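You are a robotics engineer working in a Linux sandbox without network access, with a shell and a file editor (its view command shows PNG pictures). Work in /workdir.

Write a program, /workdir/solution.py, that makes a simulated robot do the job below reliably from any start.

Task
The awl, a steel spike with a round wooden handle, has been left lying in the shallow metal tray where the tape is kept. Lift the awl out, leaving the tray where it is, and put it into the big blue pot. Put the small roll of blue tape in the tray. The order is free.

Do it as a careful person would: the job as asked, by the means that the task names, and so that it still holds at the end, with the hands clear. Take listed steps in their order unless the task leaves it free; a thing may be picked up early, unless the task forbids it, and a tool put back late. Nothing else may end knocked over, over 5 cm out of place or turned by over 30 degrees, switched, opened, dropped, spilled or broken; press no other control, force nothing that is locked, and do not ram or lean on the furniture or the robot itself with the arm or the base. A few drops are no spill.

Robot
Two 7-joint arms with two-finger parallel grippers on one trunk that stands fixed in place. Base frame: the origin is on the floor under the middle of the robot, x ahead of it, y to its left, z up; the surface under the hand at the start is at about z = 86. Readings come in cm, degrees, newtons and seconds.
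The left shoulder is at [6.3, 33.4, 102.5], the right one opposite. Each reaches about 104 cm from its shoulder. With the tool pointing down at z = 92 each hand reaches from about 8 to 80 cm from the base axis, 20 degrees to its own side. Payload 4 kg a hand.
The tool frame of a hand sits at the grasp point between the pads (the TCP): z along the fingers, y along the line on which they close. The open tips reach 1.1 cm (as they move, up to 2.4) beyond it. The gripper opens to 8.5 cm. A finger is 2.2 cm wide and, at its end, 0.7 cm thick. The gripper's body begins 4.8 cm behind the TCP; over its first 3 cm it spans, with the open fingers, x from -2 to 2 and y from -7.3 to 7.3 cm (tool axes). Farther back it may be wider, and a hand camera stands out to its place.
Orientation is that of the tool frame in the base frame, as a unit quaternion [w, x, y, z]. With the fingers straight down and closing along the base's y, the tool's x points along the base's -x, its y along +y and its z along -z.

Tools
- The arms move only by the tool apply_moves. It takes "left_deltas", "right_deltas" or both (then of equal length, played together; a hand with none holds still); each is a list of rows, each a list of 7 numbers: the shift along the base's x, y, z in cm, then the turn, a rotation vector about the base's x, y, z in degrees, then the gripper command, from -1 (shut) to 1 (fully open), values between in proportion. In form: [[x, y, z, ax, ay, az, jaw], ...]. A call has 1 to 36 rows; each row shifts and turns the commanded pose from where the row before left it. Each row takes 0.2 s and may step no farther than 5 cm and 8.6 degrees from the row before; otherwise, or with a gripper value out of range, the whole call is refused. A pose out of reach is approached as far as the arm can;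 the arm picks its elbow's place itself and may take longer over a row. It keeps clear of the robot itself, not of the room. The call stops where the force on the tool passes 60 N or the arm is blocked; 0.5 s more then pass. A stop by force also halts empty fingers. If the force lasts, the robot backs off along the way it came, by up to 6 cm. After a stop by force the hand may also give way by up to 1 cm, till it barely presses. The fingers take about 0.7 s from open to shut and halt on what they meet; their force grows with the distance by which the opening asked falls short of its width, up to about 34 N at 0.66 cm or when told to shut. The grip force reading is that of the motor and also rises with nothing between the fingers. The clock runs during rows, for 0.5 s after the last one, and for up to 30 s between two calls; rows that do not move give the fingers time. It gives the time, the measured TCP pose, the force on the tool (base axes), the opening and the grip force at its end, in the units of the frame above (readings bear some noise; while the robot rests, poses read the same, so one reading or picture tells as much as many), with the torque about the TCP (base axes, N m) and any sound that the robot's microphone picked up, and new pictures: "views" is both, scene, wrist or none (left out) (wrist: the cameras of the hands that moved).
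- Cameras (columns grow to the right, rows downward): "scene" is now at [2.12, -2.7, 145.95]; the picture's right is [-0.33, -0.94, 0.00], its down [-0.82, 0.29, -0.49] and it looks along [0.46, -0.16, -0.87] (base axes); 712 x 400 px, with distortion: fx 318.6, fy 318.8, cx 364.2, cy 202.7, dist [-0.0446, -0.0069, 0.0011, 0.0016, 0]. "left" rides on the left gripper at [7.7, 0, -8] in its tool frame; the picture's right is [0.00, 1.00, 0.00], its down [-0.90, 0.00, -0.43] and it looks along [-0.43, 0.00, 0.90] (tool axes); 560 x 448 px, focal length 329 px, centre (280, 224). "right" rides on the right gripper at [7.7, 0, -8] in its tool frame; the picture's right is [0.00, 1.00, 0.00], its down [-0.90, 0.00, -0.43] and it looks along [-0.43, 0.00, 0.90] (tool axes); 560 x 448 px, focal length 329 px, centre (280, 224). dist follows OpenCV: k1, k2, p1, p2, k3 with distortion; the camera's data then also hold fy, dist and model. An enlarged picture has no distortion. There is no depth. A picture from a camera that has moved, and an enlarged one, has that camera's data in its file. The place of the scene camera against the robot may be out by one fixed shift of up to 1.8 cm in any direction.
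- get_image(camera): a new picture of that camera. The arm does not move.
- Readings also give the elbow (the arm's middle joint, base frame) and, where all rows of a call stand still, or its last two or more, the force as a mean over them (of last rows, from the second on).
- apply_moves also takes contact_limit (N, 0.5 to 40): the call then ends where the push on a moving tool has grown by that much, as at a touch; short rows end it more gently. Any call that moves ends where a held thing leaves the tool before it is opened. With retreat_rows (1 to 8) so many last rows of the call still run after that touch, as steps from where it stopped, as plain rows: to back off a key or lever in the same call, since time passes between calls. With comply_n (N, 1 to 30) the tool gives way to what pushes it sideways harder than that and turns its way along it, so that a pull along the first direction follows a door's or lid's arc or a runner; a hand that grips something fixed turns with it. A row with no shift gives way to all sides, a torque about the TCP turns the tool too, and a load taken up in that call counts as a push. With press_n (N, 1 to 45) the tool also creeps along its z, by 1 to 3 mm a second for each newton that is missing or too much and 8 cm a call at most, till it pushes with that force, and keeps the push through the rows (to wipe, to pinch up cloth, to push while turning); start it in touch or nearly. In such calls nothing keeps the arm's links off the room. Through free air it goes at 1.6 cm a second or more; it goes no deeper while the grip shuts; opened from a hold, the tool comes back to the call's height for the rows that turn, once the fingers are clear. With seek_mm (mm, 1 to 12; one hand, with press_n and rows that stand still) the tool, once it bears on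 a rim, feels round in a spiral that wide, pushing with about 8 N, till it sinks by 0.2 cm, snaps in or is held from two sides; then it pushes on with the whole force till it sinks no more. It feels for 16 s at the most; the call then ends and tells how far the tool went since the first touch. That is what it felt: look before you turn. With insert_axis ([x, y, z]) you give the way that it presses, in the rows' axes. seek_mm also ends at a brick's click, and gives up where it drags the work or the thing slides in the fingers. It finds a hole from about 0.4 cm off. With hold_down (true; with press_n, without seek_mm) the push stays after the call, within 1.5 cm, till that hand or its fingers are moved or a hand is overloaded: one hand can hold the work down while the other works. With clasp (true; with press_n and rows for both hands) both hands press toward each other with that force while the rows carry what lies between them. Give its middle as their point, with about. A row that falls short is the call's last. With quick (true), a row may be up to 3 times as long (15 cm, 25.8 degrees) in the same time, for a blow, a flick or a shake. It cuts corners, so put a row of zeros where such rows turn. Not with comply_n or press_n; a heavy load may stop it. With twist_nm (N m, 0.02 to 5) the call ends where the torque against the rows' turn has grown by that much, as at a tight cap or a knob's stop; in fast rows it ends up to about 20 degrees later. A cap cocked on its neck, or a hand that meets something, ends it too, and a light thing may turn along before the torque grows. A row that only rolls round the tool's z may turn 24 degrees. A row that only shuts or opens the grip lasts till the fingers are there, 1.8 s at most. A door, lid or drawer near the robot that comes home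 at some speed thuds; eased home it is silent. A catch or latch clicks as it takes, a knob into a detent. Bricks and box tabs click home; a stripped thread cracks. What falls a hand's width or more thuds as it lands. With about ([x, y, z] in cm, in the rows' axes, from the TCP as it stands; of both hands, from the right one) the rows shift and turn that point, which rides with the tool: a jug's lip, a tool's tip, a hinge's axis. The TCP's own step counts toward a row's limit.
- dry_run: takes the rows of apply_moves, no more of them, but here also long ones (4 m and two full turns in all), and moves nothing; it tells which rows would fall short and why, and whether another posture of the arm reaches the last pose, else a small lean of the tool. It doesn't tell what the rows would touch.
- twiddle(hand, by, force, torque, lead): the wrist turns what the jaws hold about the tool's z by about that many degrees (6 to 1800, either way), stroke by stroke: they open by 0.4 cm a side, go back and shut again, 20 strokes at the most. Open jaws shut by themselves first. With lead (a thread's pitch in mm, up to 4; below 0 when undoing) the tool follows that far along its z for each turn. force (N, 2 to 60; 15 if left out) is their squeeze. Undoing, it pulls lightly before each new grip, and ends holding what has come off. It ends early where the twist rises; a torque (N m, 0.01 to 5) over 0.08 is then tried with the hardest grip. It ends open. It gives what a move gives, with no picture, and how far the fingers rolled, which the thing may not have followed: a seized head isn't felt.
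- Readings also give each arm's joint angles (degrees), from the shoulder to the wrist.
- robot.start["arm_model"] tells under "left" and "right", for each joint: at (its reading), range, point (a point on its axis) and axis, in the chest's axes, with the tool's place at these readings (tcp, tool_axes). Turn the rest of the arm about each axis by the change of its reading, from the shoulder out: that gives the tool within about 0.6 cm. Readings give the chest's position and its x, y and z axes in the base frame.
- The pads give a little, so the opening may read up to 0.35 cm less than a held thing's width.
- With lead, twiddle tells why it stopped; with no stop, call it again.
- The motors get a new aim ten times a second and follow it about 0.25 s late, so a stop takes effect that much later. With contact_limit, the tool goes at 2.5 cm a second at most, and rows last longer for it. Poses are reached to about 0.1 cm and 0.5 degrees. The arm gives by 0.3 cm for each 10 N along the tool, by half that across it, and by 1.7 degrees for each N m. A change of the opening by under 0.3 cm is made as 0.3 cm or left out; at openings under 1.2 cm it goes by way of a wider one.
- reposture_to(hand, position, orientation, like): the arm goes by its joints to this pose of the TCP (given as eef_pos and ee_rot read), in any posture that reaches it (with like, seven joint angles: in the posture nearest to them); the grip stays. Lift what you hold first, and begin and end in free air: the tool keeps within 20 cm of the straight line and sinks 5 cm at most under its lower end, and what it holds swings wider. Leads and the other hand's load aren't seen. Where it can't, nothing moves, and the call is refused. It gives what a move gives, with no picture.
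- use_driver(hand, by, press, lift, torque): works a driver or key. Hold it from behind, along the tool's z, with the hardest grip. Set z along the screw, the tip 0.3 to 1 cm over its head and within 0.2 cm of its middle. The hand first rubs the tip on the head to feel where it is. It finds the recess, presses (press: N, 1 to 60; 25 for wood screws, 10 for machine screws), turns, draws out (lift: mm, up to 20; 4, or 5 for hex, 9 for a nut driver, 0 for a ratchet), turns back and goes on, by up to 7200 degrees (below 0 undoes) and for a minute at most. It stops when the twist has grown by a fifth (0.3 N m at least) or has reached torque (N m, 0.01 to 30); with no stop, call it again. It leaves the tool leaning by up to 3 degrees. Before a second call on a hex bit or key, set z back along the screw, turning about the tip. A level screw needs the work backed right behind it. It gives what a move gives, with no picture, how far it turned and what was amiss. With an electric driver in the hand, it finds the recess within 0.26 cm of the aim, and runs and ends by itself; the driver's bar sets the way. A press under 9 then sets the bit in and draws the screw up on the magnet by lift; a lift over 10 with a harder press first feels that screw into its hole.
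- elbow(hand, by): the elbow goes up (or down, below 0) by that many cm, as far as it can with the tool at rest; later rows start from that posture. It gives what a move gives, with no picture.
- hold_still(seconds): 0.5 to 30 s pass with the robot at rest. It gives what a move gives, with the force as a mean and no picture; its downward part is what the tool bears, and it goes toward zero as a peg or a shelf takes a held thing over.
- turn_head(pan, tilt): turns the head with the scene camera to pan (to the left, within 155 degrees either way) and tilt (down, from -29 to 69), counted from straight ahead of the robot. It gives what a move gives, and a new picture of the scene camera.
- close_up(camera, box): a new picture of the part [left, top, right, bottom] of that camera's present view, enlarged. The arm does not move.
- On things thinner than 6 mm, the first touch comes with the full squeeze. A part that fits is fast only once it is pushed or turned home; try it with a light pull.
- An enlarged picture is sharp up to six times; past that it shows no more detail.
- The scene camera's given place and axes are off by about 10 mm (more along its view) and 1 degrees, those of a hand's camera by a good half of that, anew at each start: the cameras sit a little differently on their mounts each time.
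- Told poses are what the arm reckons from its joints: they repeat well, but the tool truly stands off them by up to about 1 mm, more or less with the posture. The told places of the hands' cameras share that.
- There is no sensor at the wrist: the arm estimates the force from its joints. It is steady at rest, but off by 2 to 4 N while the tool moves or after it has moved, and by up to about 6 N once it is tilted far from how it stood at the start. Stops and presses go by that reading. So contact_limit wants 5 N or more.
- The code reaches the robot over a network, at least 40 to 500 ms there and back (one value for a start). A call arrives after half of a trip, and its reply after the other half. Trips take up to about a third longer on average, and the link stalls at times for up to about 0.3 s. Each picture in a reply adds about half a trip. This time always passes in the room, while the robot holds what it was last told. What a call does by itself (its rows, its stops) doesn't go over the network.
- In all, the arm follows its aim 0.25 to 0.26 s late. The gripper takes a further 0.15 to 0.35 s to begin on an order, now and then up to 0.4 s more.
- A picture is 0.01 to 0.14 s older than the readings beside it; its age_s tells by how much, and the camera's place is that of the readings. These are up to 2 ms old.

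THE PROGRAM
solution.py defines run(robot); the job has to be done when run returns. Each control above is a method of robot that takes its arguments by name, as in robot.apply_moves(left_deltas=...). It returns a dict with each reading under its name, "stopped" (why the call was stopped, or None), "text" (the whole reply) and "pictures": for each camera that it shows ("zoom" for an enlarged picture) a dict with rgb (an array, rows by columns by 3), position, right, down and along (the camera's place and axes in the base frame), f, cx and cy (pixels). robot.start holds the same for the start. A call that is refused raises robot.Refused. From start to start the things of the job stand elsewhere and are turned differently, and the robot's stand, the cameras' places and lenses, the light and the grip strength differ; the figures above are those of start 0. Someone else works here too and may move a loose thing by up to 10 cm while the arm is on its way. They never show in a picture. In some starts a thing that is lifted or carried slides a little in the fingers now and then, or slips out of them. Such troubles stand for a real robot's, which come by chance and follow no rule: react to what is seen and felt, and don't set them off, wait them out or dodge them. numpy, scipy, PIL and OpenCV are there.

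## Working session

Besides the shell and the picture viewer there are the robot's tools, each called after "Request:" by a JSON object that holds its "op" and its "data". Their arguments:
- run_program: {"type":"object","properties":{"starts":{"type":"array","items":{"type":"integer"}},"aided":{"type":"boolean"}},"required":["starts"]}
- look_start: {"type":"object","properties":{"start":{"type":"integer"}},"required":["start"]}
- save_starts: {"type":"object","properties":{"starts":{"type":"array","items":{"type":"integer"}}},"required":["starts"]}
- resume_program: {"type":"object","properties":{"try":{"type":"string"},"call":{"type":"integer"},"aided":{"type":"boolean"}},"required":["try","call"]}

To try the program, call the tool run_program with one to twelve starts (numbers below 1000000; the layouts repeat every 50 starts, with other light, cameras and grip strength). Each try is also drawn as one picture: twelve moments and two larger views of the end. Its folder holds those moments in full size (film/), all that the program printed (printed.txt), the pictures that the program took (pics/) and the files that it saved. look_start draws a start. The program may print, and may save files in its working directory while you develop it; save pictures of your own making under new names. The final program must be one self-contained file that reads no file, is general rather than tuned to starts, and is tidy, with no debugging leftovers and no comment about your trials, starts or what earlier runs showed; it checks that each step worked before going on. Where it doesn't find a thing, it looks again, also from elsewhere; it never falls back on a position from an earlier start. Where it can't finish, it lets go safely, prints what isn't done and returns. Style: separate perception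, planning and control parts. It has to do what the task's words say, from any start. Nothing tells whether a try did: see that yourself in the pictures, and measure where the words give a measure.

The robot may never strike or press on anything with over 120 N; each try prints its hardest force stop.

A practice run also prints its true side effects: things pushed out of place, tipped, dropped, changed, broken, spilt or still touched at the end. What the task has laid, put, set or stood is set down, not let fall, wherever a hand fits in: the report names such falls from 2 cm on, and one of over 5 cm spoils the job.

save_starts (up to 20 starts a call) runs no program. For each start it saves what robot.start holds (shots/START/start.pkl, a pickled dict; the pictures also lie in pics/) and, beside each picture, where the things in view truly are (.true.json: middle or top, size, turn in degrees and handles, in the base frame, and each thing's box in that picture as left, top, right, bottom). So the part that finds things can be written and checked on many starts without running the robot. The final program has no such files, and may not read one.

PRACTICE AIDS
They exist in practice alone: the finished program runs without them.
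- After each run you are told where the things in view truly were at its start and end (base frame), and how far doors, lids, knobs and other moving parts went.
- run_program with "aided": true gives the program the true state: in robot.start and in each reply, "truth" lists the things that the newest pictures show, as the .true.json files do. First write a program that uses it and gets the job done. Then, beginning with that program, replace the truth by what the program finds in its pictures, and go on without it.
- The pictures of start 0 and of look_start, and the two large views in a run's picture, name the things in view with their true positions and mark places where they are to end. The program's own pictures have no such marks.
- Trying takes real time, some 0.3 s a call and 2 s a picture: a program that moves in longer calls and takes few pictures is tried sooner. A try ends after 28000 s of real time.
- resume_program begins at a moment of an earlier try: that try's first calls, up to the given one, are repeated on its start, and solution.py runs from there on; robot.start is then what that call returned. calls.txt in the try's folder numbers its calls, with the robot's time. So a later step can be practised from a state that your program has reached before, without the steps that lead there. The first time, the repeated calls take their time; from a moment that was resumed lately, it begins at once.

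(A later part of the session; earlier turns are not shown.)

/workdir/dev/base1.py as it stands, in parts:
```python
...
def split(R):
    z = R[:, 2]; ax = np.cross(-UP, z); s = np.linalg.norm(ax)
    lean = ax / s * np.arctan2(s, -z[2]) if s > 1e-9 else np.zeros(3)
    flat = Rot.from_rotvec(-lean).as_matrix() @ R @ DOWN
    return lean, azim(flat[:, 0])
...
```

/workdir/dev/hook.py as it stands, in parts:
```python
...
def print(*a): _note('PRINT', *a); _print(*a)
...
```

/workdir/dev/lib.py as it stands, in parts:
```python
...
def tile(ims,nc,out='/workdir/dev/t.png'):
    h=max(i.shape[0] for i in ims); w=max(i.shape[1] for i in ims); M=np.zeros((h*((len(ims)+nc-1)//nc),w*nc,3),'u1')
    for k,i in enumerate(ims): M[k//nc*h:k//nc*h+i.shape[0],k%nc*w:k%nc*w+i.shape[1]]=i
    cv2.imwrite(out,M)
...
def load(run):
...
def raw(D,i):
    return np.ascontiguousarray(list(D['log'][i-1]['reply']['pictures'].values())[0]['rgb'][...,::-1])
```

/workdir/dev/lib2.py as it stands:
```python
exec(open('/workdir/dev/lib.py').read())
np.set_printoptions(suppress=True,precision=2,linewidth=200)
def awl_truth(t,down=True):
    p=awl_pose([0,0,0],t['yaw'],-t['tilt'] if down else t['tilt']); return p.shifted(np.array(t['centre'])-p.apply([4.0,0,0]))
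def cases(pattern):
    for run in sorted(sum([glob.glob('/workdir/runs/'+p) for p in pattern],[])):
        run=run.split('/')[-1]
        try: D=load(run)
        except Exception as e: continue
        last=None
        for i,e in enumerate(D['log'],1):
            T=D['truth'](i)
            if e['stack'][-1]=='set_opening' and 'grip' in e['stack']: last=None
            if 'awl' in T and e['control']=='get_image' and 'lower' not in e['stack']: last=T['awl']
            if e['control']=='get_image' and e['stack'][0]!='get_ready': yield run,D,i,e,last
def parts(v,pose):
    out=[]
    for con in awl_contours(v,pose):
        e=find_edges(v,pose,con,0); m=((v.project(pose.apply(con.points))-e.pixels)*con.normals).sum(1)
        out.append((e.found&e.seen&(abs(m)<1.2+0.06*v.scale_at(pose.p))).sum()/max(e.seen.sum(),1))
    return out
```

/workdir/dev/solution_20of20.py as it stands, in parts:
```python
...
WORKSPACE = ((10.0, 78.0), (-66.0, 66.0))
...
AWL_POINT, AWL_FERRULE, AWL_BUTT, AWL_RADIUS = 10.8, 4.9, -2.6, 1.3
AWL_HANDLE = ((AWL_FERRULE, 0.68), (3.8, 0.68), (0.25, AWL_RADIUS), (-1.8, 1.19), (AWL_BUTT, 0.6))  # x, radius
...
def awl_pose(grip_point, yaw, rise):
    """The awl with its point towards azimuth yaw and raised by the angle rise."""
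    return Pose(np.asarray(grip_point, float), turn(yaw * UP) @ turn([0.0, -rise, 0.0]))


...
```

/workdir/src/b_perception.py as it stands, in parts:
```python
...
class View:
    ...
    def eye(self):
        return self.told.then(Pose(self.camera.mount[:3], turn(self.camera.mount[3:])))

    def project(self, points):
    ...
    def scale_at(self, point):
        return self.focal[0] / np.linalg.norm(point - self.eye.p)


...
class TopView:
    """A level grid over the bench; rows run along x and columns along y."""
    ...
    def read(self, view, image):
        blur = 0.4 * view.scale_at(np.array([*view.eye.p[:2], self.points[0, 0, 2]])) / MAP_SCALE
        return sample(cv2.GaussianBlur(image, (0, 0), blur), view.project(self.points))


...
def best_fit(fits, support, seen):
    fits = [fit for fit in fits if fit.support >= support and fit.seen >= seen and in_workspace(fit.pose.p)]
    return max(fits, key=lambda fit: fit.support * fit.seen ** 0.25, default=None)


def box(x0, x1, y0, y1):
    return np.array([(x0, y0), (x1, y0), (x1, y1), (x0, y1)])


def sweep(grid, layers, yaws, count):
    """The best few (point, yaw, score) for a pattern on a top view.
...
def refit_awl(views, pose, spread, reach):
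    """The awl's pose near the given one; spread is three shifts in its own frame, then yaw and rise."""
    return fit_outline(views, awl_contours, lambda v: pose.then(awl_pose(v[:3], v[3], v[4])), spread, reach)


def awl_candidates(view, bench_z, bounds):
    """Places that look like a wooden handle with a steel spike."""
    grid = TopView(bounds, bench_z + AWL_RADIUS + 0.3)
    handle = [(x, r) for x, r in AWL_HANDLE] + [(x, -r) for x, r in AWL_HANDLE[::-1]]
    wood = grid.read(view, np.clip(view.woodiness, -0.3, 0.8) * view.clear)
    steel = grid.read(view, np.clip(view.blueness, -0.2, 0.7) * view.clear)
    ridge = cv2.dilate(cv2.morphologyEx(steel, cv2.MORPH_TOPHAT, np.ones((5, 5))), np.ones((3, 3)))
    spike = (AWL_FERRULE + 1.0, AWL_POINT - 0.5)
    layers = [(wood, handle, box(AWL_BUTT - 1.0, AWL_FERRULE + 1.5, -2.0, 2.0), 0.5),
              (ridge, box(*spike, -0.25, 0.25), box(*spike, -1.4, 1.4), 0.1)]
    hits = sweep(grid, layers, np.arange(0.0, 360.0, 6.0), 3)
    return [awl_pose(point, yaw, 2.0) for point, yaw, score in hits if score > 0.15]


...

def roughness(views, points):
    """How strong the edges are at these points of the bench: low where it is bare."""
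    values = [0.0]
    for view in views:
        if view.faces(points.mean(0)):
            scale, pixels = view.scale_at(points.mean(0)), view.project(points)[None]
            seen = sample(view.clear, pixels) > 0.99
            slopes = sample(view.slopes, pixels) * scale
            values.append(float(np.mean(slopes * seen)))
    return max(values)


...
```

```bash
cd /workdir && cat dev/lib.py && cat > dev/slips.py <<'EOF'
import pickle,glob,numpy as np
for run in sorted(glob.glob('/workdir/runs/*')):
    try: D=pickle.load(open(run+'/log.pkl','rb'))
    except Exception: 
        try: t=open(run+'/printed.txt').read()
        except Exception: continue
        if 'awl slipped' in t: print(run.split('/')[-1],'no log',t.count('awl slipped'))
        continue
    for n,t in D['notes']:
        if 'awl slipped' in t:
            R=D['log'][n-1]['readings']; a=D['log'][n-1]['args']; side='left' if 'left_deltas' in a else 'right'
            got=None
            for e in D['log'][n:]:
                if e['reply'].get('pictures'):
                    for x in e['reply'].get('truth',[]):
                        if x['name']=='awl' and 'centre' in x: got=(x['centre'],x['yaw'],x['tilt'])
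                    if got: break
            print(run.split('/')[-1],n,np.round(R[side+'_eef_pos'],1),got)
EOF
python3 dev/slips.py
```

```text
import pickle,glob,numpy as np,cv2,time,sys
for _f in sorted(glob.glob('/workdir/src/[a-e]_*.py')): exec(compile(open(_f).read(),_f,'exec'))
def tool_of(r,side):
    w,x,y,z=r[side+'_ee_rot']; return Pose(np.array(r[side+'_eef_pos'],float),Rotation.from_quat([x,y,z,w]).as_matrix())
def mkview(r,c,cams,z=86.0):
    parts=lambda s,n:list(tool_of(r,s).apply(hand_parts(r[s+'_gripper_width'])[:n]))
    return View(r['pictures'][c],cams[c],z,parts('left',10)+parts('right',10) if c=='scene' else parts(c,6))
def truth(r): return {t['name']:t for t in r.get('truth',[]) if 'centre' in t}
def draw(view,items,zoom=1):
    im=np.clip(view.rgb*(0.6+0.4*view.clear[...,None]),0,255).astype('u1')[...,::-1].copy()
    if zoom!=1: im=cv2.resize(im,None,fx=zoom,fy=zoom)
    for pose,pts in items:
        P,_=outline(view,pose,pts)
        for u in view.project(pose.apply(P)): cv2.circle(im,tuple(np.round((u+.5)*zoom-.5).astype(int)),1,(0,255,0),-1)
        if pts is HANDLE_POINTS:
            for u in view.project(pose.apply(SPIKE_AXIS[::3])): cv2.circle(im,tuple(np.round((u+.5)*zoom-.5).astype(int)),1,(0,0,255),-1)
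    return im
def tile(ims,nc,out='/workdir/dev/t.png'):
    h=max(i.shape[0] for i in ims); w=max(i.shape[1] for i in ims); M=np.zeros((h*((len(ims)+nc-1)//nc),w*nc,3),'u1')
    for k,i in enumerate(ims): M[k//nc*h:k//nc*h+i.shape[0],k%nc*w:k%nc*w+i.shape[1]]=i
    cv2.imwrite(out,M)
def cm(a,lo,hi): return cv2.applyColorMap(np.clip((a-lo)/(hi-lo)*255,0,255).astype('u1'),cv2.COLORMAP_TURBO)
def show_edges(v,pose,contours_of,size=400,span=9,maps=()):
    c=v.project(pose.apply([3,0,0]) if contours_of is awl_contours else pose.p); k=size/(2*span*v.scale_at(pose.p)); k=max(k,1.6)
    M=np.array([[k,0,size/2-k*c[0]],[0,k,size/2-k*c[1]]]); out=[]
    for base in [np.clip(v.rgb*(0.7+0.3*v.clear[...,None])*1.3,0,255).astype('u1')[...,::-1].copy()]+list(maps):
        im=cv2.warpAffine(base,M,(size,size))
        for con in contours_of(v,pose):
            e=find_edges(v,pose,con,0); u=v.project(pose.apply(con.points)); m=((u-e.pixels)*con.normals).sum(1)
            for p,f,s,mm in zip(u,e.found,e.seen,m):
                col=(128,128,128) if not s else (0,0,255) if not f else (0,255,0) if abs(mm)<1.2+0.06*v.scale_at(pose.p) else (0,255,255)
                cv2.circle(im,tuple(np.round(M@[*p,1]).astype(int)),1,col,-1)
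        out.append(im)
    return out
def load(run):
    D=pickle.load(open(f'/workdir/runs/{run}/log.pkl','rb'))
    cams={}
    for c,(m,col) in D['cams'].items():
        cams[c]=Camera(1.0); cams[c].mount=m; cams[c].bench_colour=col
    D['cams']=cams
    def view(i):
        e=D['log'][i-1]; r=dict(e['readings']); r['pictures']=e['reply']['pictures']; c=list(r['pictures'])[0]
        if c=='zoom': c=e['args']['camera']; r['pictures']={c:r['pictures']['zoom']}
        return mkview(r,c,cams,D['z'])
    D['view']=view; D['truth']=lambda i: truth(D['log'][i-1]['reply']); D['tool']=lambda i,s: tool_of(D['log'][i-1]['readings'],s)
    return D
def raw(D,i):
    return np.ascontiguousarray(list(D['log'][i-1]['reply']['pictures'].values())[0]['rgb'][...,::-1])Traceback (most recent call last):
  File "/workdir/dev/slips.py", line 9, in <module>
    for n,t in D['notes']:
               ~^^^^^^^^^
TypeError: list indices must be integers or slices, not str
```

```bash
cd /workdir && sed -i "s/    for n,t in D\['notes'\]:/    if not isinstance(D,dict): continue\n    for n,t in D['notes']:/" dev/slips.py && python3 dev/slips.py
```

```text
009_start10 31 [39.5  6.4 94.1] ([39.2, 0.5, 88.2], -93.0, 8)
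009_start10 52 [39.1  5.  94. ] ([38.8, -0.2, 88.3], -89.0, 7)
009_start15 33 [ 33.5 -17.1 100.6] ([33.8, -3.1, 86.8], 91.0, 154)
009_start15 99 [ 31.2 -26.4  97.4] ([31.3, -19.3, 86.8], 90.0, 132)
011_start22 33 [44.   1.5 94.2] ([45.4, -5.0, 88.3], -89.0, 52)
011_start24 33 [ 39.2 -10.   97.6] ([41.7, -16.0, 86.8], -109.0, 159)
013_start64 33 [ 49.  -10.7  97.6] ([47.3, -11.1, 86.8], -87.0, 50)
014_start101 130 [39.9 -9.2 97.3] ([39.6, -16.8, 86.8], -95.0, 21)
015_start103 34 [44.4 11.5 93.9] ([44.2, 5.2, 88.3], -91.0, 11)
015_start103 56 [45.3 -7.3 97.6] ([45.8, -16.3, 86.8], -87.0, 12)
015_start103 76 [ 45.5 -12.2  93.4] ([45.6, -16.9, 86.8], -88.0, 21)
015_start103 96 [ 45.4 -12.7  93.3] ([49.7, -19.0, 86.8], -118.0, 77)
015_start106 34 [44.6  6.5 93.8] ([44.7, -0.1, 88.8], -89.0, 20)
015_start106 56 [ 44.3   2.  102.2] ([45.7, -1.9, 89.6], -88.0, 49)
019_start153 34 [ 45.8 -15.3 102.6] ([44.6, -22.5, 86.8], -108.0, 52)
019_start161 34 [34.3  1.5 94. ] ([34.1, -4.8, 88.3], -93.0, 11)
020_start37 no log 1
020_start38 no log 1
027_start1053 34 [44.4 11.4 94. ] ([44.4, 5.3, 88.3], -92.0, 11)
027_start1053 56 [44.4  9.9 94. ] ([44.2, 6.1, 88.2], -95.0, 11)
027_start1053 78 [45.4  2.8 95.8] ([45.7, 10.1, 93.2], 2.0, 90)
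```

```bash
cd /workdir && cat > dev/t1.py <<'EOF'
exec(open('/workdir/dev/lib2.py').read())
D=load('027_start1053')
ims=[]
for i in (82,85,88,106,109,110):
    v=D['view'](i); im=raw(D,i); c=v.project(np.array([45.7,10.1,92.0])); k=400/(24*v.scale_at(np.array([45.7,10.1,92.0])))
    M=np.array([[k,0,200-k*c[0]],[0,k,200-k*c[1]]]); ims.append(cv2.warpAffine(im,M,(400,400),flags=cv2.INTER_CUBIC))
tile(ims,3)
EOF
python3 dev/t1.py
```

```text
(no output)
```

View /workdir/dev/t.png

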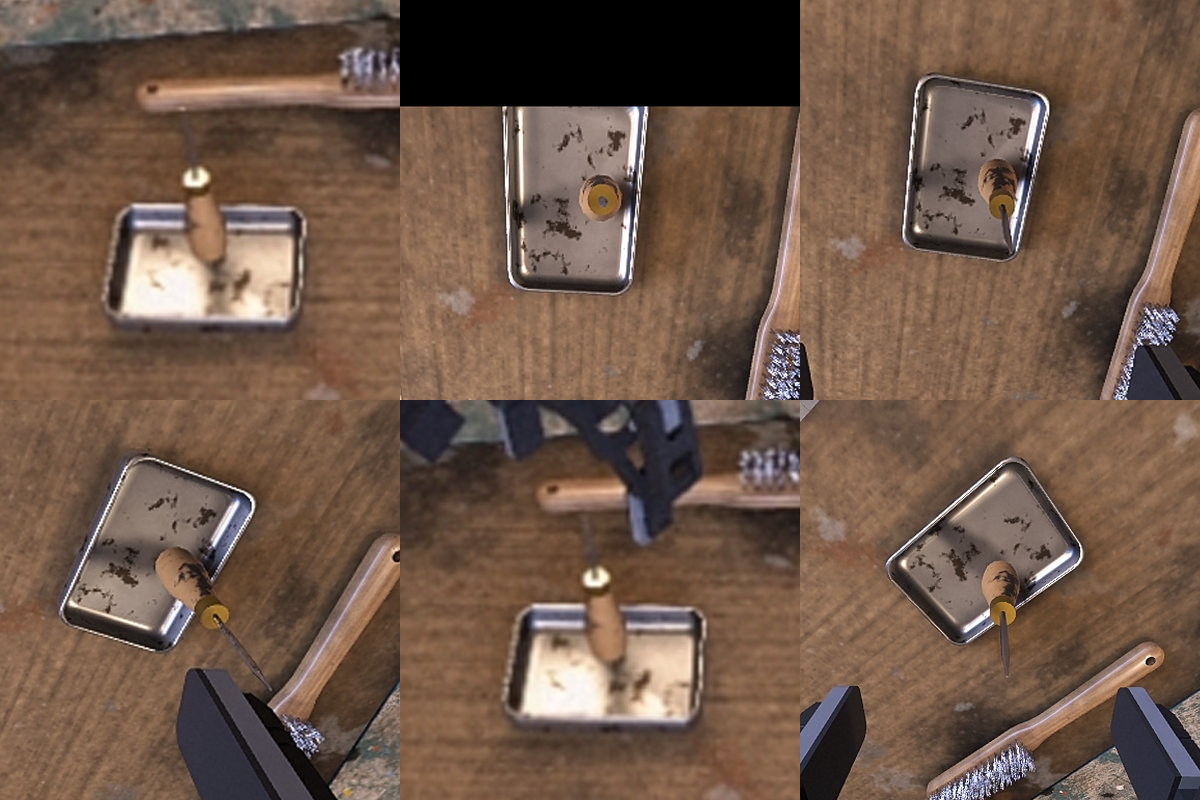

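```bash
cd /workdir && cp dev/solution_20of20.py solution.py && python3 - <<'EOF'
p='src/b_perception.py'; s=open(p).read()
old=s[s.index('def awl_candidates(view, bench_z, bounds):'):s.index('def roughness(')]
new='''def lying_awl_candidates(view, bench_z):
    """Places that look like a wooden handle with a steel spike."""
    grid = TopView(WORKSPACE, bench_z + AWL_RADIUS + 0.3)
    handle = [(x, r) for x, r in AWL_HANDLE] + [(x, -r) for x, r in AWL_HANDLE[::-1]]
    wood = grid.read(view, np.clip(view.woodiness, -0.3, 0.8) * view.clear)
    steel = grid.read(view, np.clip(view.blueness, -0.2, 0.7) * view.clear)
    ridge = cv2.dilate(cv2.morphologyEx(steel, cv2.MORPH_TOPHAT, np.ones((5, 5))), np.ones((3, 3)))
    spike = (AWL_FERRULE + 1.0, AWL_POINT - 0.5)
    layers = [(wood, handle, box(AWL_BUTT - 1.0, AWL_FERRULE + 1.5, -2.0, 2.0), 0.5),
              (ridge, box(*spike, -0.25, 0.25), box(*spike, -1.4, 1.4), 0.1)]
    hits = sweep(grid, layers, np.arange(0.0, 360.0, 6.0), 3)
    return [awl_pose(point, yaw, 2.0) for point, yaw, score in hits if score > 0.15]


def standing_awl_candidates(view, bench_z):
    """Places where wood shows all along the vertical that the handle of an awl on its butt would fill."""
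    grids = [TopView(WORKSPACE, bench_z - AWL_BUTT + x) for x in (0.0, -1.5, 3.5)]
    wood = np.clip(view.woodiness, -0.3, 0.8) * view.clear
    layers = [(grid.read(view, wood), box(-0.7, 0.7, -0.7, 0.7), box(-2.5, 2.5, -2.5, 2.5), 0.3) for grid in grids]
    return [awl_pose(point, 0.0, 90.0) for point, _, score in sweep(grids[0], layers, [0.0], 3) if score > 0.15]


def find_awl(views, bench_z, expected):
    """The awl in the tray or on the bench, in the nearest view only: from afar its edges mislead."""
    view = min(views, key=lambda view: view.eye.p[2])

    def best_of(poses):
        return best_fit([refit_awl([view], pose, (1.0, 1.0, 0.4, 6.0, 8.0), 0.6) for pose in poses], 0.73, 0.6)

    return ((expected and best_of([expected]))
            or best_of(lying_awl_candidates(view, bench_z) + standing_awl_candidates(view, bench_z)))


'''
open(p,'w').write(s.replace(old,new))
EOF
cat > dev/t2.py <<'EOF'
exec(open('/workdir/dev/lib2.py').read())
D=load('027_start1053')
for i in (82,85,88,91,94,97,100,103,106,109,110,113):
    v=D['view'](i); print(i)
    for kind,cands in (('lying',lying_awl_candidates(v,D['z'])),('stand',standing_awl_candidates(v,D['z']))):
        for c in cands:
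            for sp in ([(1,1,.4,6,8)] if kind=='lying' else [(1,1,.4,6,8),(.4,1,1,2,2)]):
                f=refit_awl([v],c,sp,0.6); print('   ',kind,c.p,'->',f.pose.p,f.pose.R[:,0],'%.2f %.2f'%f[1:])
EOF
python3 dev/t2.py
```

```text
82
    lying [25.2  13.4  87.68] -> [24.99 13.31 87.74] [ 0.04 -1.    0.04] 0.53 1.00
    lying [24.4  -6.8  87.68] -> [24.77 -6.37 87.73] [0.07 1.   0.01] 0.59 1.00
    lying [ 25.2  -47.6   87.68] -> [ 25.   -47.58  87.72] [ 0.04  1.   -0.06] 0.61 1.00
    stand [ 17.2  -29.2   88.68] -> [ 17.22 -29.39  88.82] [-0.06  0.01  1.  ] 0.54 1.00
    stand [ 17.2  -29.2   88.68] -> [ 17.23 -29.47  88.71] [-0.04 -0.01  1.  ] 0.55 1.00
    stand [ 13.   -53.6   88.68] -> [ 13.03 -53.83  89.09] [-0.24 -0.04  0.97] 0.35 0.55
    stand [ 13.   -53.6   88.68] -> [ 13.31 -53.75  88.71] [-0.01 -0.    1.  ] 0.25 0.61
    stand [45.6  10.   88.68] -> [45.7  10.17 89.  ] [0.01 0.02 1.  ] 0.71 1.00
    stand [45.6  10.   88.68] -> [45.93 10.24 88.72] [-0.    0.02  1.  ] 0.72 1.00
85
    lying [60.    4.8  87.68] -> [59.82  4.73 87.62] [-0.12  0.99  0.06] 0.49 0.99
    lying [60.   12.6  87.68] -> [60.11 12.62 87.64] [-0.21 -0.98 -0.03] 0.31 1.00
    lying [60.    7.4  87.68] -> [59.98  7.14 87.75] [ 0.19 -0.98  0.04] 0.33 1.00
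    stand [45.8  10.   88.68] -> [45.74 10.18 88.57] [-0.   -0.01  1.  ] 0.82 1.00
    stand [45.8  10.   88.68] -> [45.74 10.18 88.61] [-0. -0.  1.] 0.82 1.00
    stand [50.    8.   88.68] -> [49.6   7.84 88.5 ] [ 0.08 -0.04  1.  ] 0.17 1.00
    stand [50.    8.   88.68] -> [49.46  7.85 88.69] [0.01 0.01 1.  ] 0.19 1.00
    stand [38.8   3.2  88.68] -> [38.81  3.39 88.08] [0.   0.02 1.  ] 0.25 1.00
    stand [38.8   3.2  88.68] -> [38.91  3.46 88.54] [-0.    0.02  1.  ] 0.25 1.00
88
    lying [59.4   5.8  87.68] -> [59.15  5.78 87.75] [-0.04 -1.    0.07] 0.47 0.91
    lying [59.8  12.   87.68] -> [59.56 12.36 87.6 ] [-0.15 -0.99  0.02] 0.40 1.00
    lying [59.2  14.8  87.68] -> [59.16 14.97 87.66] [-0.09 -1.    0.04] 0.48 1.00
    stand [45.8   9.2  88.68] -> [45.69  9.26 88.85] [-0.    0.04  1.  ] 0.46 1.00
    stand [45.8   9.2  88.68] -> [45.71  9.2  88.66] [0.01 0.02 1.  ] 0.48 1.00
    stand [44.6  17.2  88.68] -> [44.56 17.31 88.57] [0. 0. 1.] 0.22 1.00
    stand [44.6  17.2  88.68] -> [44.55 17.32 88.66] [0. 0. 1.] 0.21 1.00
    stand [49.8   9.2  88.68] -> [49.59  8.89 88.68] [ 0.1  -0.01  0.99] 0.19 1.00
    stand [49.8   9.2  88.68] -> [49.44  9.16 88.75] [ 0.02 -0.    1.  ] 0.20 1.00
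91
    lying [ 22.8  -43.2   87.68] -> [ 23.15 -43.03  87.62] [0.56 0.83 0.09] 0.21 0.99
    lying [ 18.   -44.    87.68] -> [ 18.07 -44.48  87.69] [0.82 0.57 0.04] 0.07 0.97
    lying [ 15.6  -44.8   87.68] -> [ 15.35 -45.06  87.75] [0.88 0.48 0.04] 0.09 0.73
    stand [ 23.8  -41.4   88.68] -> [ 23.79 -41.64  89.06] [ 0.01 -0.02  1.  ] 0.14 0.98
    stand [ 23.8  -41.4   88.68] -> [ 23.58 -41.79  88.8 ] [ 0.01 -0.03  1.  ] 0.18 0.99
    stand [ 13.2  -45.6   88.68] -> [ 13.26 -45.81  88.01] [ 0.11 -0.01  0.99] 0.14 0.54
    stand [ 13.2  -45.6   88.68] -> [ 13.68 -46.08  88.56] [0. 0. 1.] 0.07 0.58
    stand [ 17.8  -43.6   88.68] -> [ 17.81 -43.51  88.57] [-0.02  0.02  1.  ] 0.04 0.53
    stand [ 17.8  -43.6   88.68] -> [ 17.93 -43.37  88.62] [0. 0. 1.] 0.04 0.54
94
    lying [ 28.8  -12.2   87.68] -> [ 28.85 -12.04  87.69] [0.09 1.   0.03] 0.39 1.00
    lying [ 17.6  -38.6   87.68] -> [ 17.79 -39.22  87.78] [0.21 0.98 0.04] 0.32 0.91
    lying [ 26.2  -12.2   87.68] -> [ 26.38 -11.93  87.48] [0.39 0.9  0.17] 0.32 1.00
    stand [28.6  -8.6  88.68] -> [28.58 -8.77 87.93] [-0.05 -0.03  1.  ] 0.31 1.00
    stand [28.6  -8.6  88.68] -> [28.72 -8.55 88.5 ] [0.01 0.   1.  ] 0.27 1.00
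    stand [ 18.6  -34.4   88.68] -> [ 18.68 -34.65  88.96] [-0.01 -0.04  1.  ] 0.19 0.68
    stand [ 18.6  -34.4   88.68] -> [ 18.71 -34.73  88.77] [-0. -0.  1.] 0.17 0.71
    stand [ 17.4  -36.8   88.68] -> [ 17.67 -37.35  88.59] [-0.06 -0.01  1.  ] 0.26 0.69
    stand [ 17.4  -36.8   88.68] -> [ 17.74 -37.09  88.77] [-0.02  0.    1.  ] 0.23 0.69
97
    lying [61.6   0.4  87.68] -> [61.71  0.48 87.65] [-0.01 -1.    0.02] 0.54 0.53
    lying [ 76.4  -39.8   87.68] -> [ 76.37 -39.67  87.61] [0.98 0.18 0.06] 0.49 0.48
    lying [61.6   3.   87.68] -> [61.6   3.   87.68] [-0.   -1.    0.03] 0.00 0.00
    stand [ 30.6  -34.    88.68] -> [ 30.55 -33.95  88.67] [0.05 0.02 1.  ] 0.13 0.57
    stand [ 30.6  -34.    88.68] -> [ 30.66 -34.18  88.63] [-0.    0.01  1.  ] 0.09 0.61
    stand [ 27.2  -37.8   88.68] -> [ 27.23 -38.33  88.83] [0.02 0.03 1.  ] 0.14 0.43
    stand [ 27.2  -37.8   88.68] -> [ 27.16 -38.32  88.75] [0. 0. 1.] 0.16 0.44
    stand [ 75.   -39.2   88.68] -> [ 75.09 -39.28  88.98] [0.01 0.04 1.  ] 0.27 0.58
    stand [ 75.   -39.2   88.68] -> [ 75.24 -39.55  88.77] [0.01 0.01 1.  ] 0.32 0.57
100
    lying [ 30.2  -32.6   87.68] -> [ 30.   -33.06  87.45] [-0.01  1.    0.01] 0.32 1.00
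    lying [ 50.2  -34.4   87.68] -> [ 49.79 -34.82  87.67] [-0.79  0.61  0.04] 0.03 0.40
    lying [ 48.2  -32.6   87.68] -> [ 47.88 -32.83  87.66] [ 0.62 -0.79  0.03] 0.07 0.35
    stand [ 29.8  -29.8   88.68] -> [ 29.66 -29.91  88.92] [0.09 0.05 0.99] 0.38 1.00
    stand [ 29.8  -29.8   88.68] -> [ 29.52 -29.85  88.72] [-0.    0.01  1.  ] 0.31 1.00
    stand [ 14.4  -42.    88.68] -> [ 14.35 -42.46  88.92] [0.05 0.03 1.  ] 0.22 1.00
    stand [ 14.4  -42.    88.68] -> [ 14.1  -42.53  88.7 ] [-0.    0.02  1.  ] 0.22 1.00
    stand [ 10.8  -42.2   88.68] -> [ 10.79 -42.38  88.92] [-0.06  0.08  0.99] 0.15 1.00
    stand [ 10.8  -42.2   88.68] -> [ 10.33 -42.53  88.78] [-0.01  0.02  1.  ] 0.14 1.00
103
    lying [ 30.8  -43.    87.68] -> [ 30.46 -42.86  87.77] [-0.08  1.   -0.04] 0.39 0.52
    lying [ 59.4  -30.    87.68] -> [ 59.37 -30.26  87.77] [ 0.87 -0.49  0.04] 0.22 1.00
    lying [ 21.4  -45.8   87.68] -> [ 20.9  -46.38  87.83] [0.87 0.49 0.01] 0.11 0.68
    stand [ 30.6  -42.    88.68] -> [ 30.53 -42.18  88.99] [0.07 0.02 1.  ] 0.21 0.83
    stand [ 30.6  -42.    88.68] -> [ 30.19 -42.32  88.71] [0.01 0.   1.  ] 0.20 0.83
    stand [ 23.2  -44.8   88.68] -> [ 23.21 -44.97  88.69] [ 0.01 -0.01  1.  ] 0.05 0.60
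    stand [ 23.2  -44.8   88.68] -> [ 23.22 -44.97  88.68] [ 0.   -0.01  1.  ] 0.04 0.60
    stand [ 28.2  -43.    88.68] -> [ 28.29 -42.83  88.03] [ 0.04 -0.02  1.  ] 0.14 0.78
    stand [ 28.2  -43.    88.68] -> [ 28.73 -42.83  88.6 ] [ 0.   -0.01  1.  ] 0.14 0.78
106
    lying [ 28.8  -18.6   87.68] -> [ 28.95 -18.54  87.58] [ 0.08 -1.    0.05] 0.55 1.00
    lying [46.2   9.8  87.68] -> [46.73  9.59 87.63] [ 0.84 -0.5  -0.21] 0.84 1.00
    lying [25.6   6.6  87.68] -> [25.41  6.9  87.74] [0.59 0.8  0.03] 0.34 1.00
    stand [26.8   9.   88.68] -> [26.91  8.53 88.29] [-0.03  0.04  1.  ] 0.34 1.00
    stand [26.8   9.   88.68] -> [26.94  8.64 88.56] [-0.03  0.03  1.  ] 0.35 1.00
    stand [45.8   9.6  88.68] -> [45.9  10.09 88.66] [ 0.01 -0.02  1.  ] 0.92 0.91
    stand [45.8   9.6  88.68] -> [45.87 10.11 88.71] [ 0.01 -0.02  1.  ] 0.93 0.93
    stand [27.2   6.4  88.68] -> [27.03  6.18 88.78] [0.03 0.04 1.  ] 0.20 1.00
    stand [27.2   6.4  88.68] -> [27.02  6.07 88.64] [0.02 0.01 1.  ] 0.20 1.00
109
    lying [25.2  13.4  87.68] -> [25.03 13.41 87.7 ] [ 0.04 -1.    0.04] 0.50 1.00
    lying [24.4  -6.8  87.68] -> [24.77 -6.44 87.73] [0.07 1.   0.01] 0.59 1.00
    lying [24.2  11.   87.68] -> [24.76 10.92 87.78] [ 0.07 -1.    0.  ] 0.48 1.00
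    stand [ 17.2  -29.2   88.68] -> [ 17.22 -29.36  88.83] [-0.06  0.03  1.  ] 0.59 1.00
    stand [ 17.2  -29.2   88.68] -> [ 17.25 -29.48  88.73] [-0.04 -0.01  1.  ] 0.55 1.00
    stand [45.4  10.   88.68] -> [45.5  10.15 89.  ] [-0.2  -0.02  0.98] 0.81 1.00
    stand [45.4  10.   88.68] -> [45.94 10.26 88.73] [-0.    0.02  1.  ] 0.73 1.00
    stand [ 20.2  -38.2   88.68] -> [ 20.4  -37.6   88.73] [-0.12 -0.07  0.99] 0.44 1.00
    stand [ 20.2  -38.2   88.68] -> [ 20.36 -37.69  88.68] [-0.08 -0.03  1.  ] 0.43 1.00
110
    lying [44.8  11.   87.68] -> [44.41 11.09 87.76] [ 0.82 -0.57  0.07] 0.43 1.00
    lying [60.    6.   87.68] -> [59.9   6.22 87.68] [-0.1  -0.99  0.07] 0.45 1.00
    lying [64.6  10.6  87.68] -> [64.7  10.23 87.58] [-0.1   0.99 -0.01] 0.42 0.36
    stand [46.6   9.2  88.68] -> [46.79  9.2  88.69] [-0.01  0.03  1.  ] 0.55 1.00
    stand [46.6   9.2  88.68] -> [46.9   9.17 88.56] [0.   0.02 1.  ] 0.54 1.00
    stand [44.2  16.8  88.68] -> [44.02 17.14 88.82] [ 0.09 -0.    1.  ] 0.21 1.00
    stand [44.2  16.8  88.68] -> [43.98 17.02 88.81] [ 0.03 -0.01  1.  ] 0.19 1.00
    stand [49.2   9.   88.68] -> [49.27  8.89 88.89] [ 0.06 -0.04  1.  ] 0.29 1.00
    stand [49.2   9.   88.68] -> [49.35  8.8  88.72] [ 0.01 -0.01  1.  ] 0.22 1.00
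113
    lying [25.2  13.4  87.68] -> [25.03 13.43 87.73] [ 0.04 -1.    0.03] 0.52 1.00
    lying [24.4  -6.8  87.68] -> [24.75 -6.27 87.75] [0.07 1.   0.02] 0.63 1.00
    lying [ 25.2  -47.6   87.68] -> [ 25.02 -47.57  87.72] [ 0.04  1.   -0.07] 0.59 1.00
    stand [ 17.2  -29.2   88.68] -> [ 17.22 -29.37  88.81] [-0.06  0.02  1.  ] 0.57 1.00
    stand [ 17.2  -29.2   88.68] -> [ 17.22 -29.44  88.7 ] [-0.04 -0.01  1.  ] 0.56 1.00
    stand [ 17.6  -31.8   88.68] -> [ 17.51 -31.98  88.31] [-0.    0.1   0.99] 0.38 1.00
    stand [ 17.6  -31.8   88.68] -> [ 17.73 -31.18  88.68] [-0.02 -0.02  1.  ] 0.46 1.00
    stand [13.2  38.4  88.68] -> [13.45 38.76 89.07] [-0.13  0.04  0.99] 0.31 1.00
    stand [13.2  38.4  88.68] -> [13.58 38.95 88.72] [-0.02  0.01  1.  ] 0.29 1.00
```

```bash
cd /workdir && cat > dev/t2.py <<'EOF'
exec(open('/workdir/dev/lib2.py').read())
D=load('027_start1053'); T=np.array([45.7,10.1,89.1])
def cands(view,bench_z,xs,r,R,spike):
    grids = [TopView(WORKSPACE, bench_z +0.2- AWL_BUTT + x) for x in xs]
    wood = np.clip(view.woodiness, -0.3, 0.8) * view.clear
    layers = [(grid.read(view, wood), box(-r, r, -r, r), box(-R, R, -R, R), 0.3) for grid in grids]
    return sweep(grids[0], layers, [0.0], 3)
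for i in (82,85,88,106,109,110):
    v=D['view'](i); print(i)
    f=refit_awl([v],awl_pose(T,0,90),(1,1,.4,6,8),0.6); print('   true',f.pose.p,f.pose.R[:,0],'%.2f %.2f'%f[1:])
    for xs,r,R in (((0,-1.5,3.5),.7,2.5),((0,-1.5,4.9),.6,2.5),((0,-2,2.5,4.9),.5,2.0),((0,4.9),.6,2.0),((0,4.9),.6,1.5)):
        h=cands(v,D['z'],xs,r,R,0); k=int(np.argmin([np.linalg.norm(p-T) for p,_,_ in h])); p,_,s=h[k]
        o=''
        for reach in (0.6,1.0):
            f=refit_awl([v],awl_pose(p,0,90),(1,1,.4,6,8),reach); o+=' | %s %.2f'%(f.pose.p-T,f.support)
        print('   ',xs,r,R,k,p-T,'%.2f'%s,o)
EOF
python3 dev/t2.py
```

```text
82
   true [45.71 10.17 88.99] [0.01 0.03 1.  ] 0.71 1.00
    (0, -1.5, 3.5) 0.7 2.5 2 [-0.3  -0.3  -0.22] 1.00  | [-0.26  0.   -0.1 ] 0.78 | [-0.26  0.01 -0.08] 0.79
    (0, -1.5, 4.9) 0.6 2.5 0 [-28.5  -39.1   -0.22] 2.12  | [-28.52 -39.41  -0.09] 0.56 | [-28.54 -39.42  -0.02] 0.54
    (0, -2, 2.5, 4.9) 0.5 2.0 0 [-28.9  -40.1   -0.22] 1.03  | [-28.95 -40.23  -0.45] 0.43 | [-28.57 -39.43   0.28] 0.52
    (0, 4.9) 0.6 2.0 2 [-1.3  -0.5  -0.22] 0.85  | [-1.04 -0.22  0.79] 0.79 | [-1.03 -0.21  0.82] 0.78
    (0, 4.9) 0.6 1.5 0 [-1.3  -0.3  -0.22] 0.62  | [-1.03 -0.21  0.78] 0.80 | [-1.01 -0.19  0.89] 0.79
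85
   true [45.73 10.18 88.64] [ 0.   -0.01  1.  ] 0.81 1.00
    (0, -1.5, 3.5) 0.7 2.5 0 [ 0.1  -0.1  -0.22] 17.40  | [ 0.04  0.08 -0.5 ] 0.83 | [ 0.14  0.17 -2.02] 0.56
    (0, -1.5, 4.9) 0.6 2.5 0 [ 0.1  -0.1  -0.22] 17.30  | [ 0.04  0.08 -0.5 ] 0.83 | [ 0.14  0.17 -2.02] 0.56
    (0, -2, 2.5, 4.9) 0.5 2.0 0 [-0.1  -0.1  -0.22] 37.24  | [ 0.03  0.08 -0.51] 0.81 | [-0.01  0.06 -1.3 ] 0.77
    (0, 4.9) 0.6 2.0 0 [ 0.1   0.1  -0.22] 6.62  | [ 0.04  0.08 -0.47] 0.83 | [ 0.09  0.16 -1.19] 0.67
    (0, 4.9) 0.6 1.5 0 [ 0.1   0.1  -0.22] 5.78  | [ 0.04  0.08 -0.47] 0.83 | [ 0.09  0.16 -1.19] 0.67
88
   true [45.65 10.33 89.03] [ 0.   -0.01  1.  ] 0.87 1.00
    (0, -1.5, 3.5) 0.7 2.5 0 [ 0.1  -0.7  -0.22] 1.97  | [-0.02  0.16 -0.3 ] 0.81 | [-0.04  0.2  -0.17] 0.87
    (0, -1.5, 4.9) 0.6 2.5 0 [-0.1  -0.3  -0.22] 0.30  | [-0.05  0.22 -0.12] 0.88 | [-0.05  0.22 -0.12] 0.87
    (0, -2, 2.5, 4.9) 0.5 2.0 1 [-0.1  -0.7  -0.22] 0.10  | [-0.08 -0.73  0.15] 0.52 | [-0.04  0.21 -0.14] 0.87
    (0, 4.9) 0.6 2.0 0 [-0.1  -0.3  -0.22] 0.80  | [-0.05  0.22 -0.12] 0.88 | [-0.05  0.22 -0.12] 0.87
    (0, 4.9) 0.6 1.5 0 [ 0.1  -0.3  -0.22] 0.46  | [-0.04  0.21 -0.15] 0.87 | [-0.04  0.21 -0.14] 0.87
106
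   true [45.78 10.17 88.9 ] [ 0.01 -0.02  1.  ] 0.92 0.91
    (0, -1.5, 3.5) 0.7 2.5 1 [ 0.1  -0.5  -0.22] 0.58  | [ 0.18  0.01 -0.4 ] 0.92 | [ 0.17  0.01 -0.39] 0.91
    (0, -1.5, 4.9) 0.6 2.5 1 [-0.5   0.1  -0.22] 1.55  | [-0.24  0.24  0.24] 0.88 | [-0.09  0.17  0.12] 0.93
    (0, -2, 2.5, 4.9) 0.5 2.0 1 [-0.7  -0.1  -0.22] 0.44  | [-0.65 -0.1  -1.16] 0.49 | [-0.37  0.31  0.4 ] 0.88
    (0, 4.9) 0.6 2.0 1 [-0.5   0.1  -0.22] 1.20  | [-0.24  0.24  0.24] 0.88 | [-0.09  0.17  0.12] 0.93
    (0, 4.9) 0.6 1.5 1 [-0.7   0.3  -0.22] 0.73  | [-0.37  0.32  0.43] 0.85 | [-0.38  0.32  0.44] 0.86
109
   true [45.73 10.19 89.07] [0.02 0.02 1.  ] 0.76 1.00
    (0, -1.5, 3.5) 0.7 2.5 1 [-0.3  -0.3  -0.22] 0.91  | [-0.22  0.02 -0.03] 0.77 | [-0.23  0.04 -0.03] 0.72
    (0, -1.5, 4.9) 0.6 2.5 0 [-28.5  -39.1   -0.22] 2.04  | [-28.52 -39.37  -0.11] 0.59 | [-28.53 -39.41   0.  ] 0.57
    (0, -2, 2.5, 4.9) 0.5 2.0 0 [-28.9  -40.1   -0.22] 0.97  | [-28.99 -40.28  -0.49] 0.40 | [-28.47 -39.81   0.66] 0.52
    (0, 4.9) 0.6 2.0 2 [-1.3  -0.3  -0.22] 0.79  | [-1.04 -0.21  0.72] 0.76 | [-1.03 -0.21  0.76] 0.78
    (0, 4.9) 0.6 1.5 0 [-1.3  -0.3  -0.22] 0.56  | [-1.04 -0.21  0.72] 0.76 | [-1.03 -0.21  0.76] 0.78
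110
   true [45.8  10.15 89.05] [ 0.   -0.01  1.  ] 0.90 1.00
    (0, -1.5, 3.5) 0.7 2.5 0 [ 0.7  -0.7  -0.22] 1.01  | [ 0.68 -0.56 -0.75] 0.47 | [ 0.17 -0.   -0.32] 0.92
    (0, -1.5, 4.9) 0.6 2.5 0 [-0.3  -0.1  -0.22] 1.07  | [0.08 0.06 0.  ] 0.91 | [ 0.09  0.06 -0.01] 0.90
    (0, -2, 2.5, 4.9) 0.5 2.0 0 [-0.3  -0.3  -0.22] 1.23  | [0.08 0.06 0.01] 0.93 | [ 0.09  0.06 -0.01] 0.91
    (0, 4.9) 0.6 2.0 0 [-0.5   0.1  -0.22] 1.22  | [0.06 0.08 0.08] 0.92 | [0.06 0.08 0.08] 0.90
    (0, 4.9) 0.6 1.5 0 [-0.5   0.1  -0.22] 1.04  | [0.06 0.08 0.08] 0.92 | [0.06 0.08 0.08] 0.90
```

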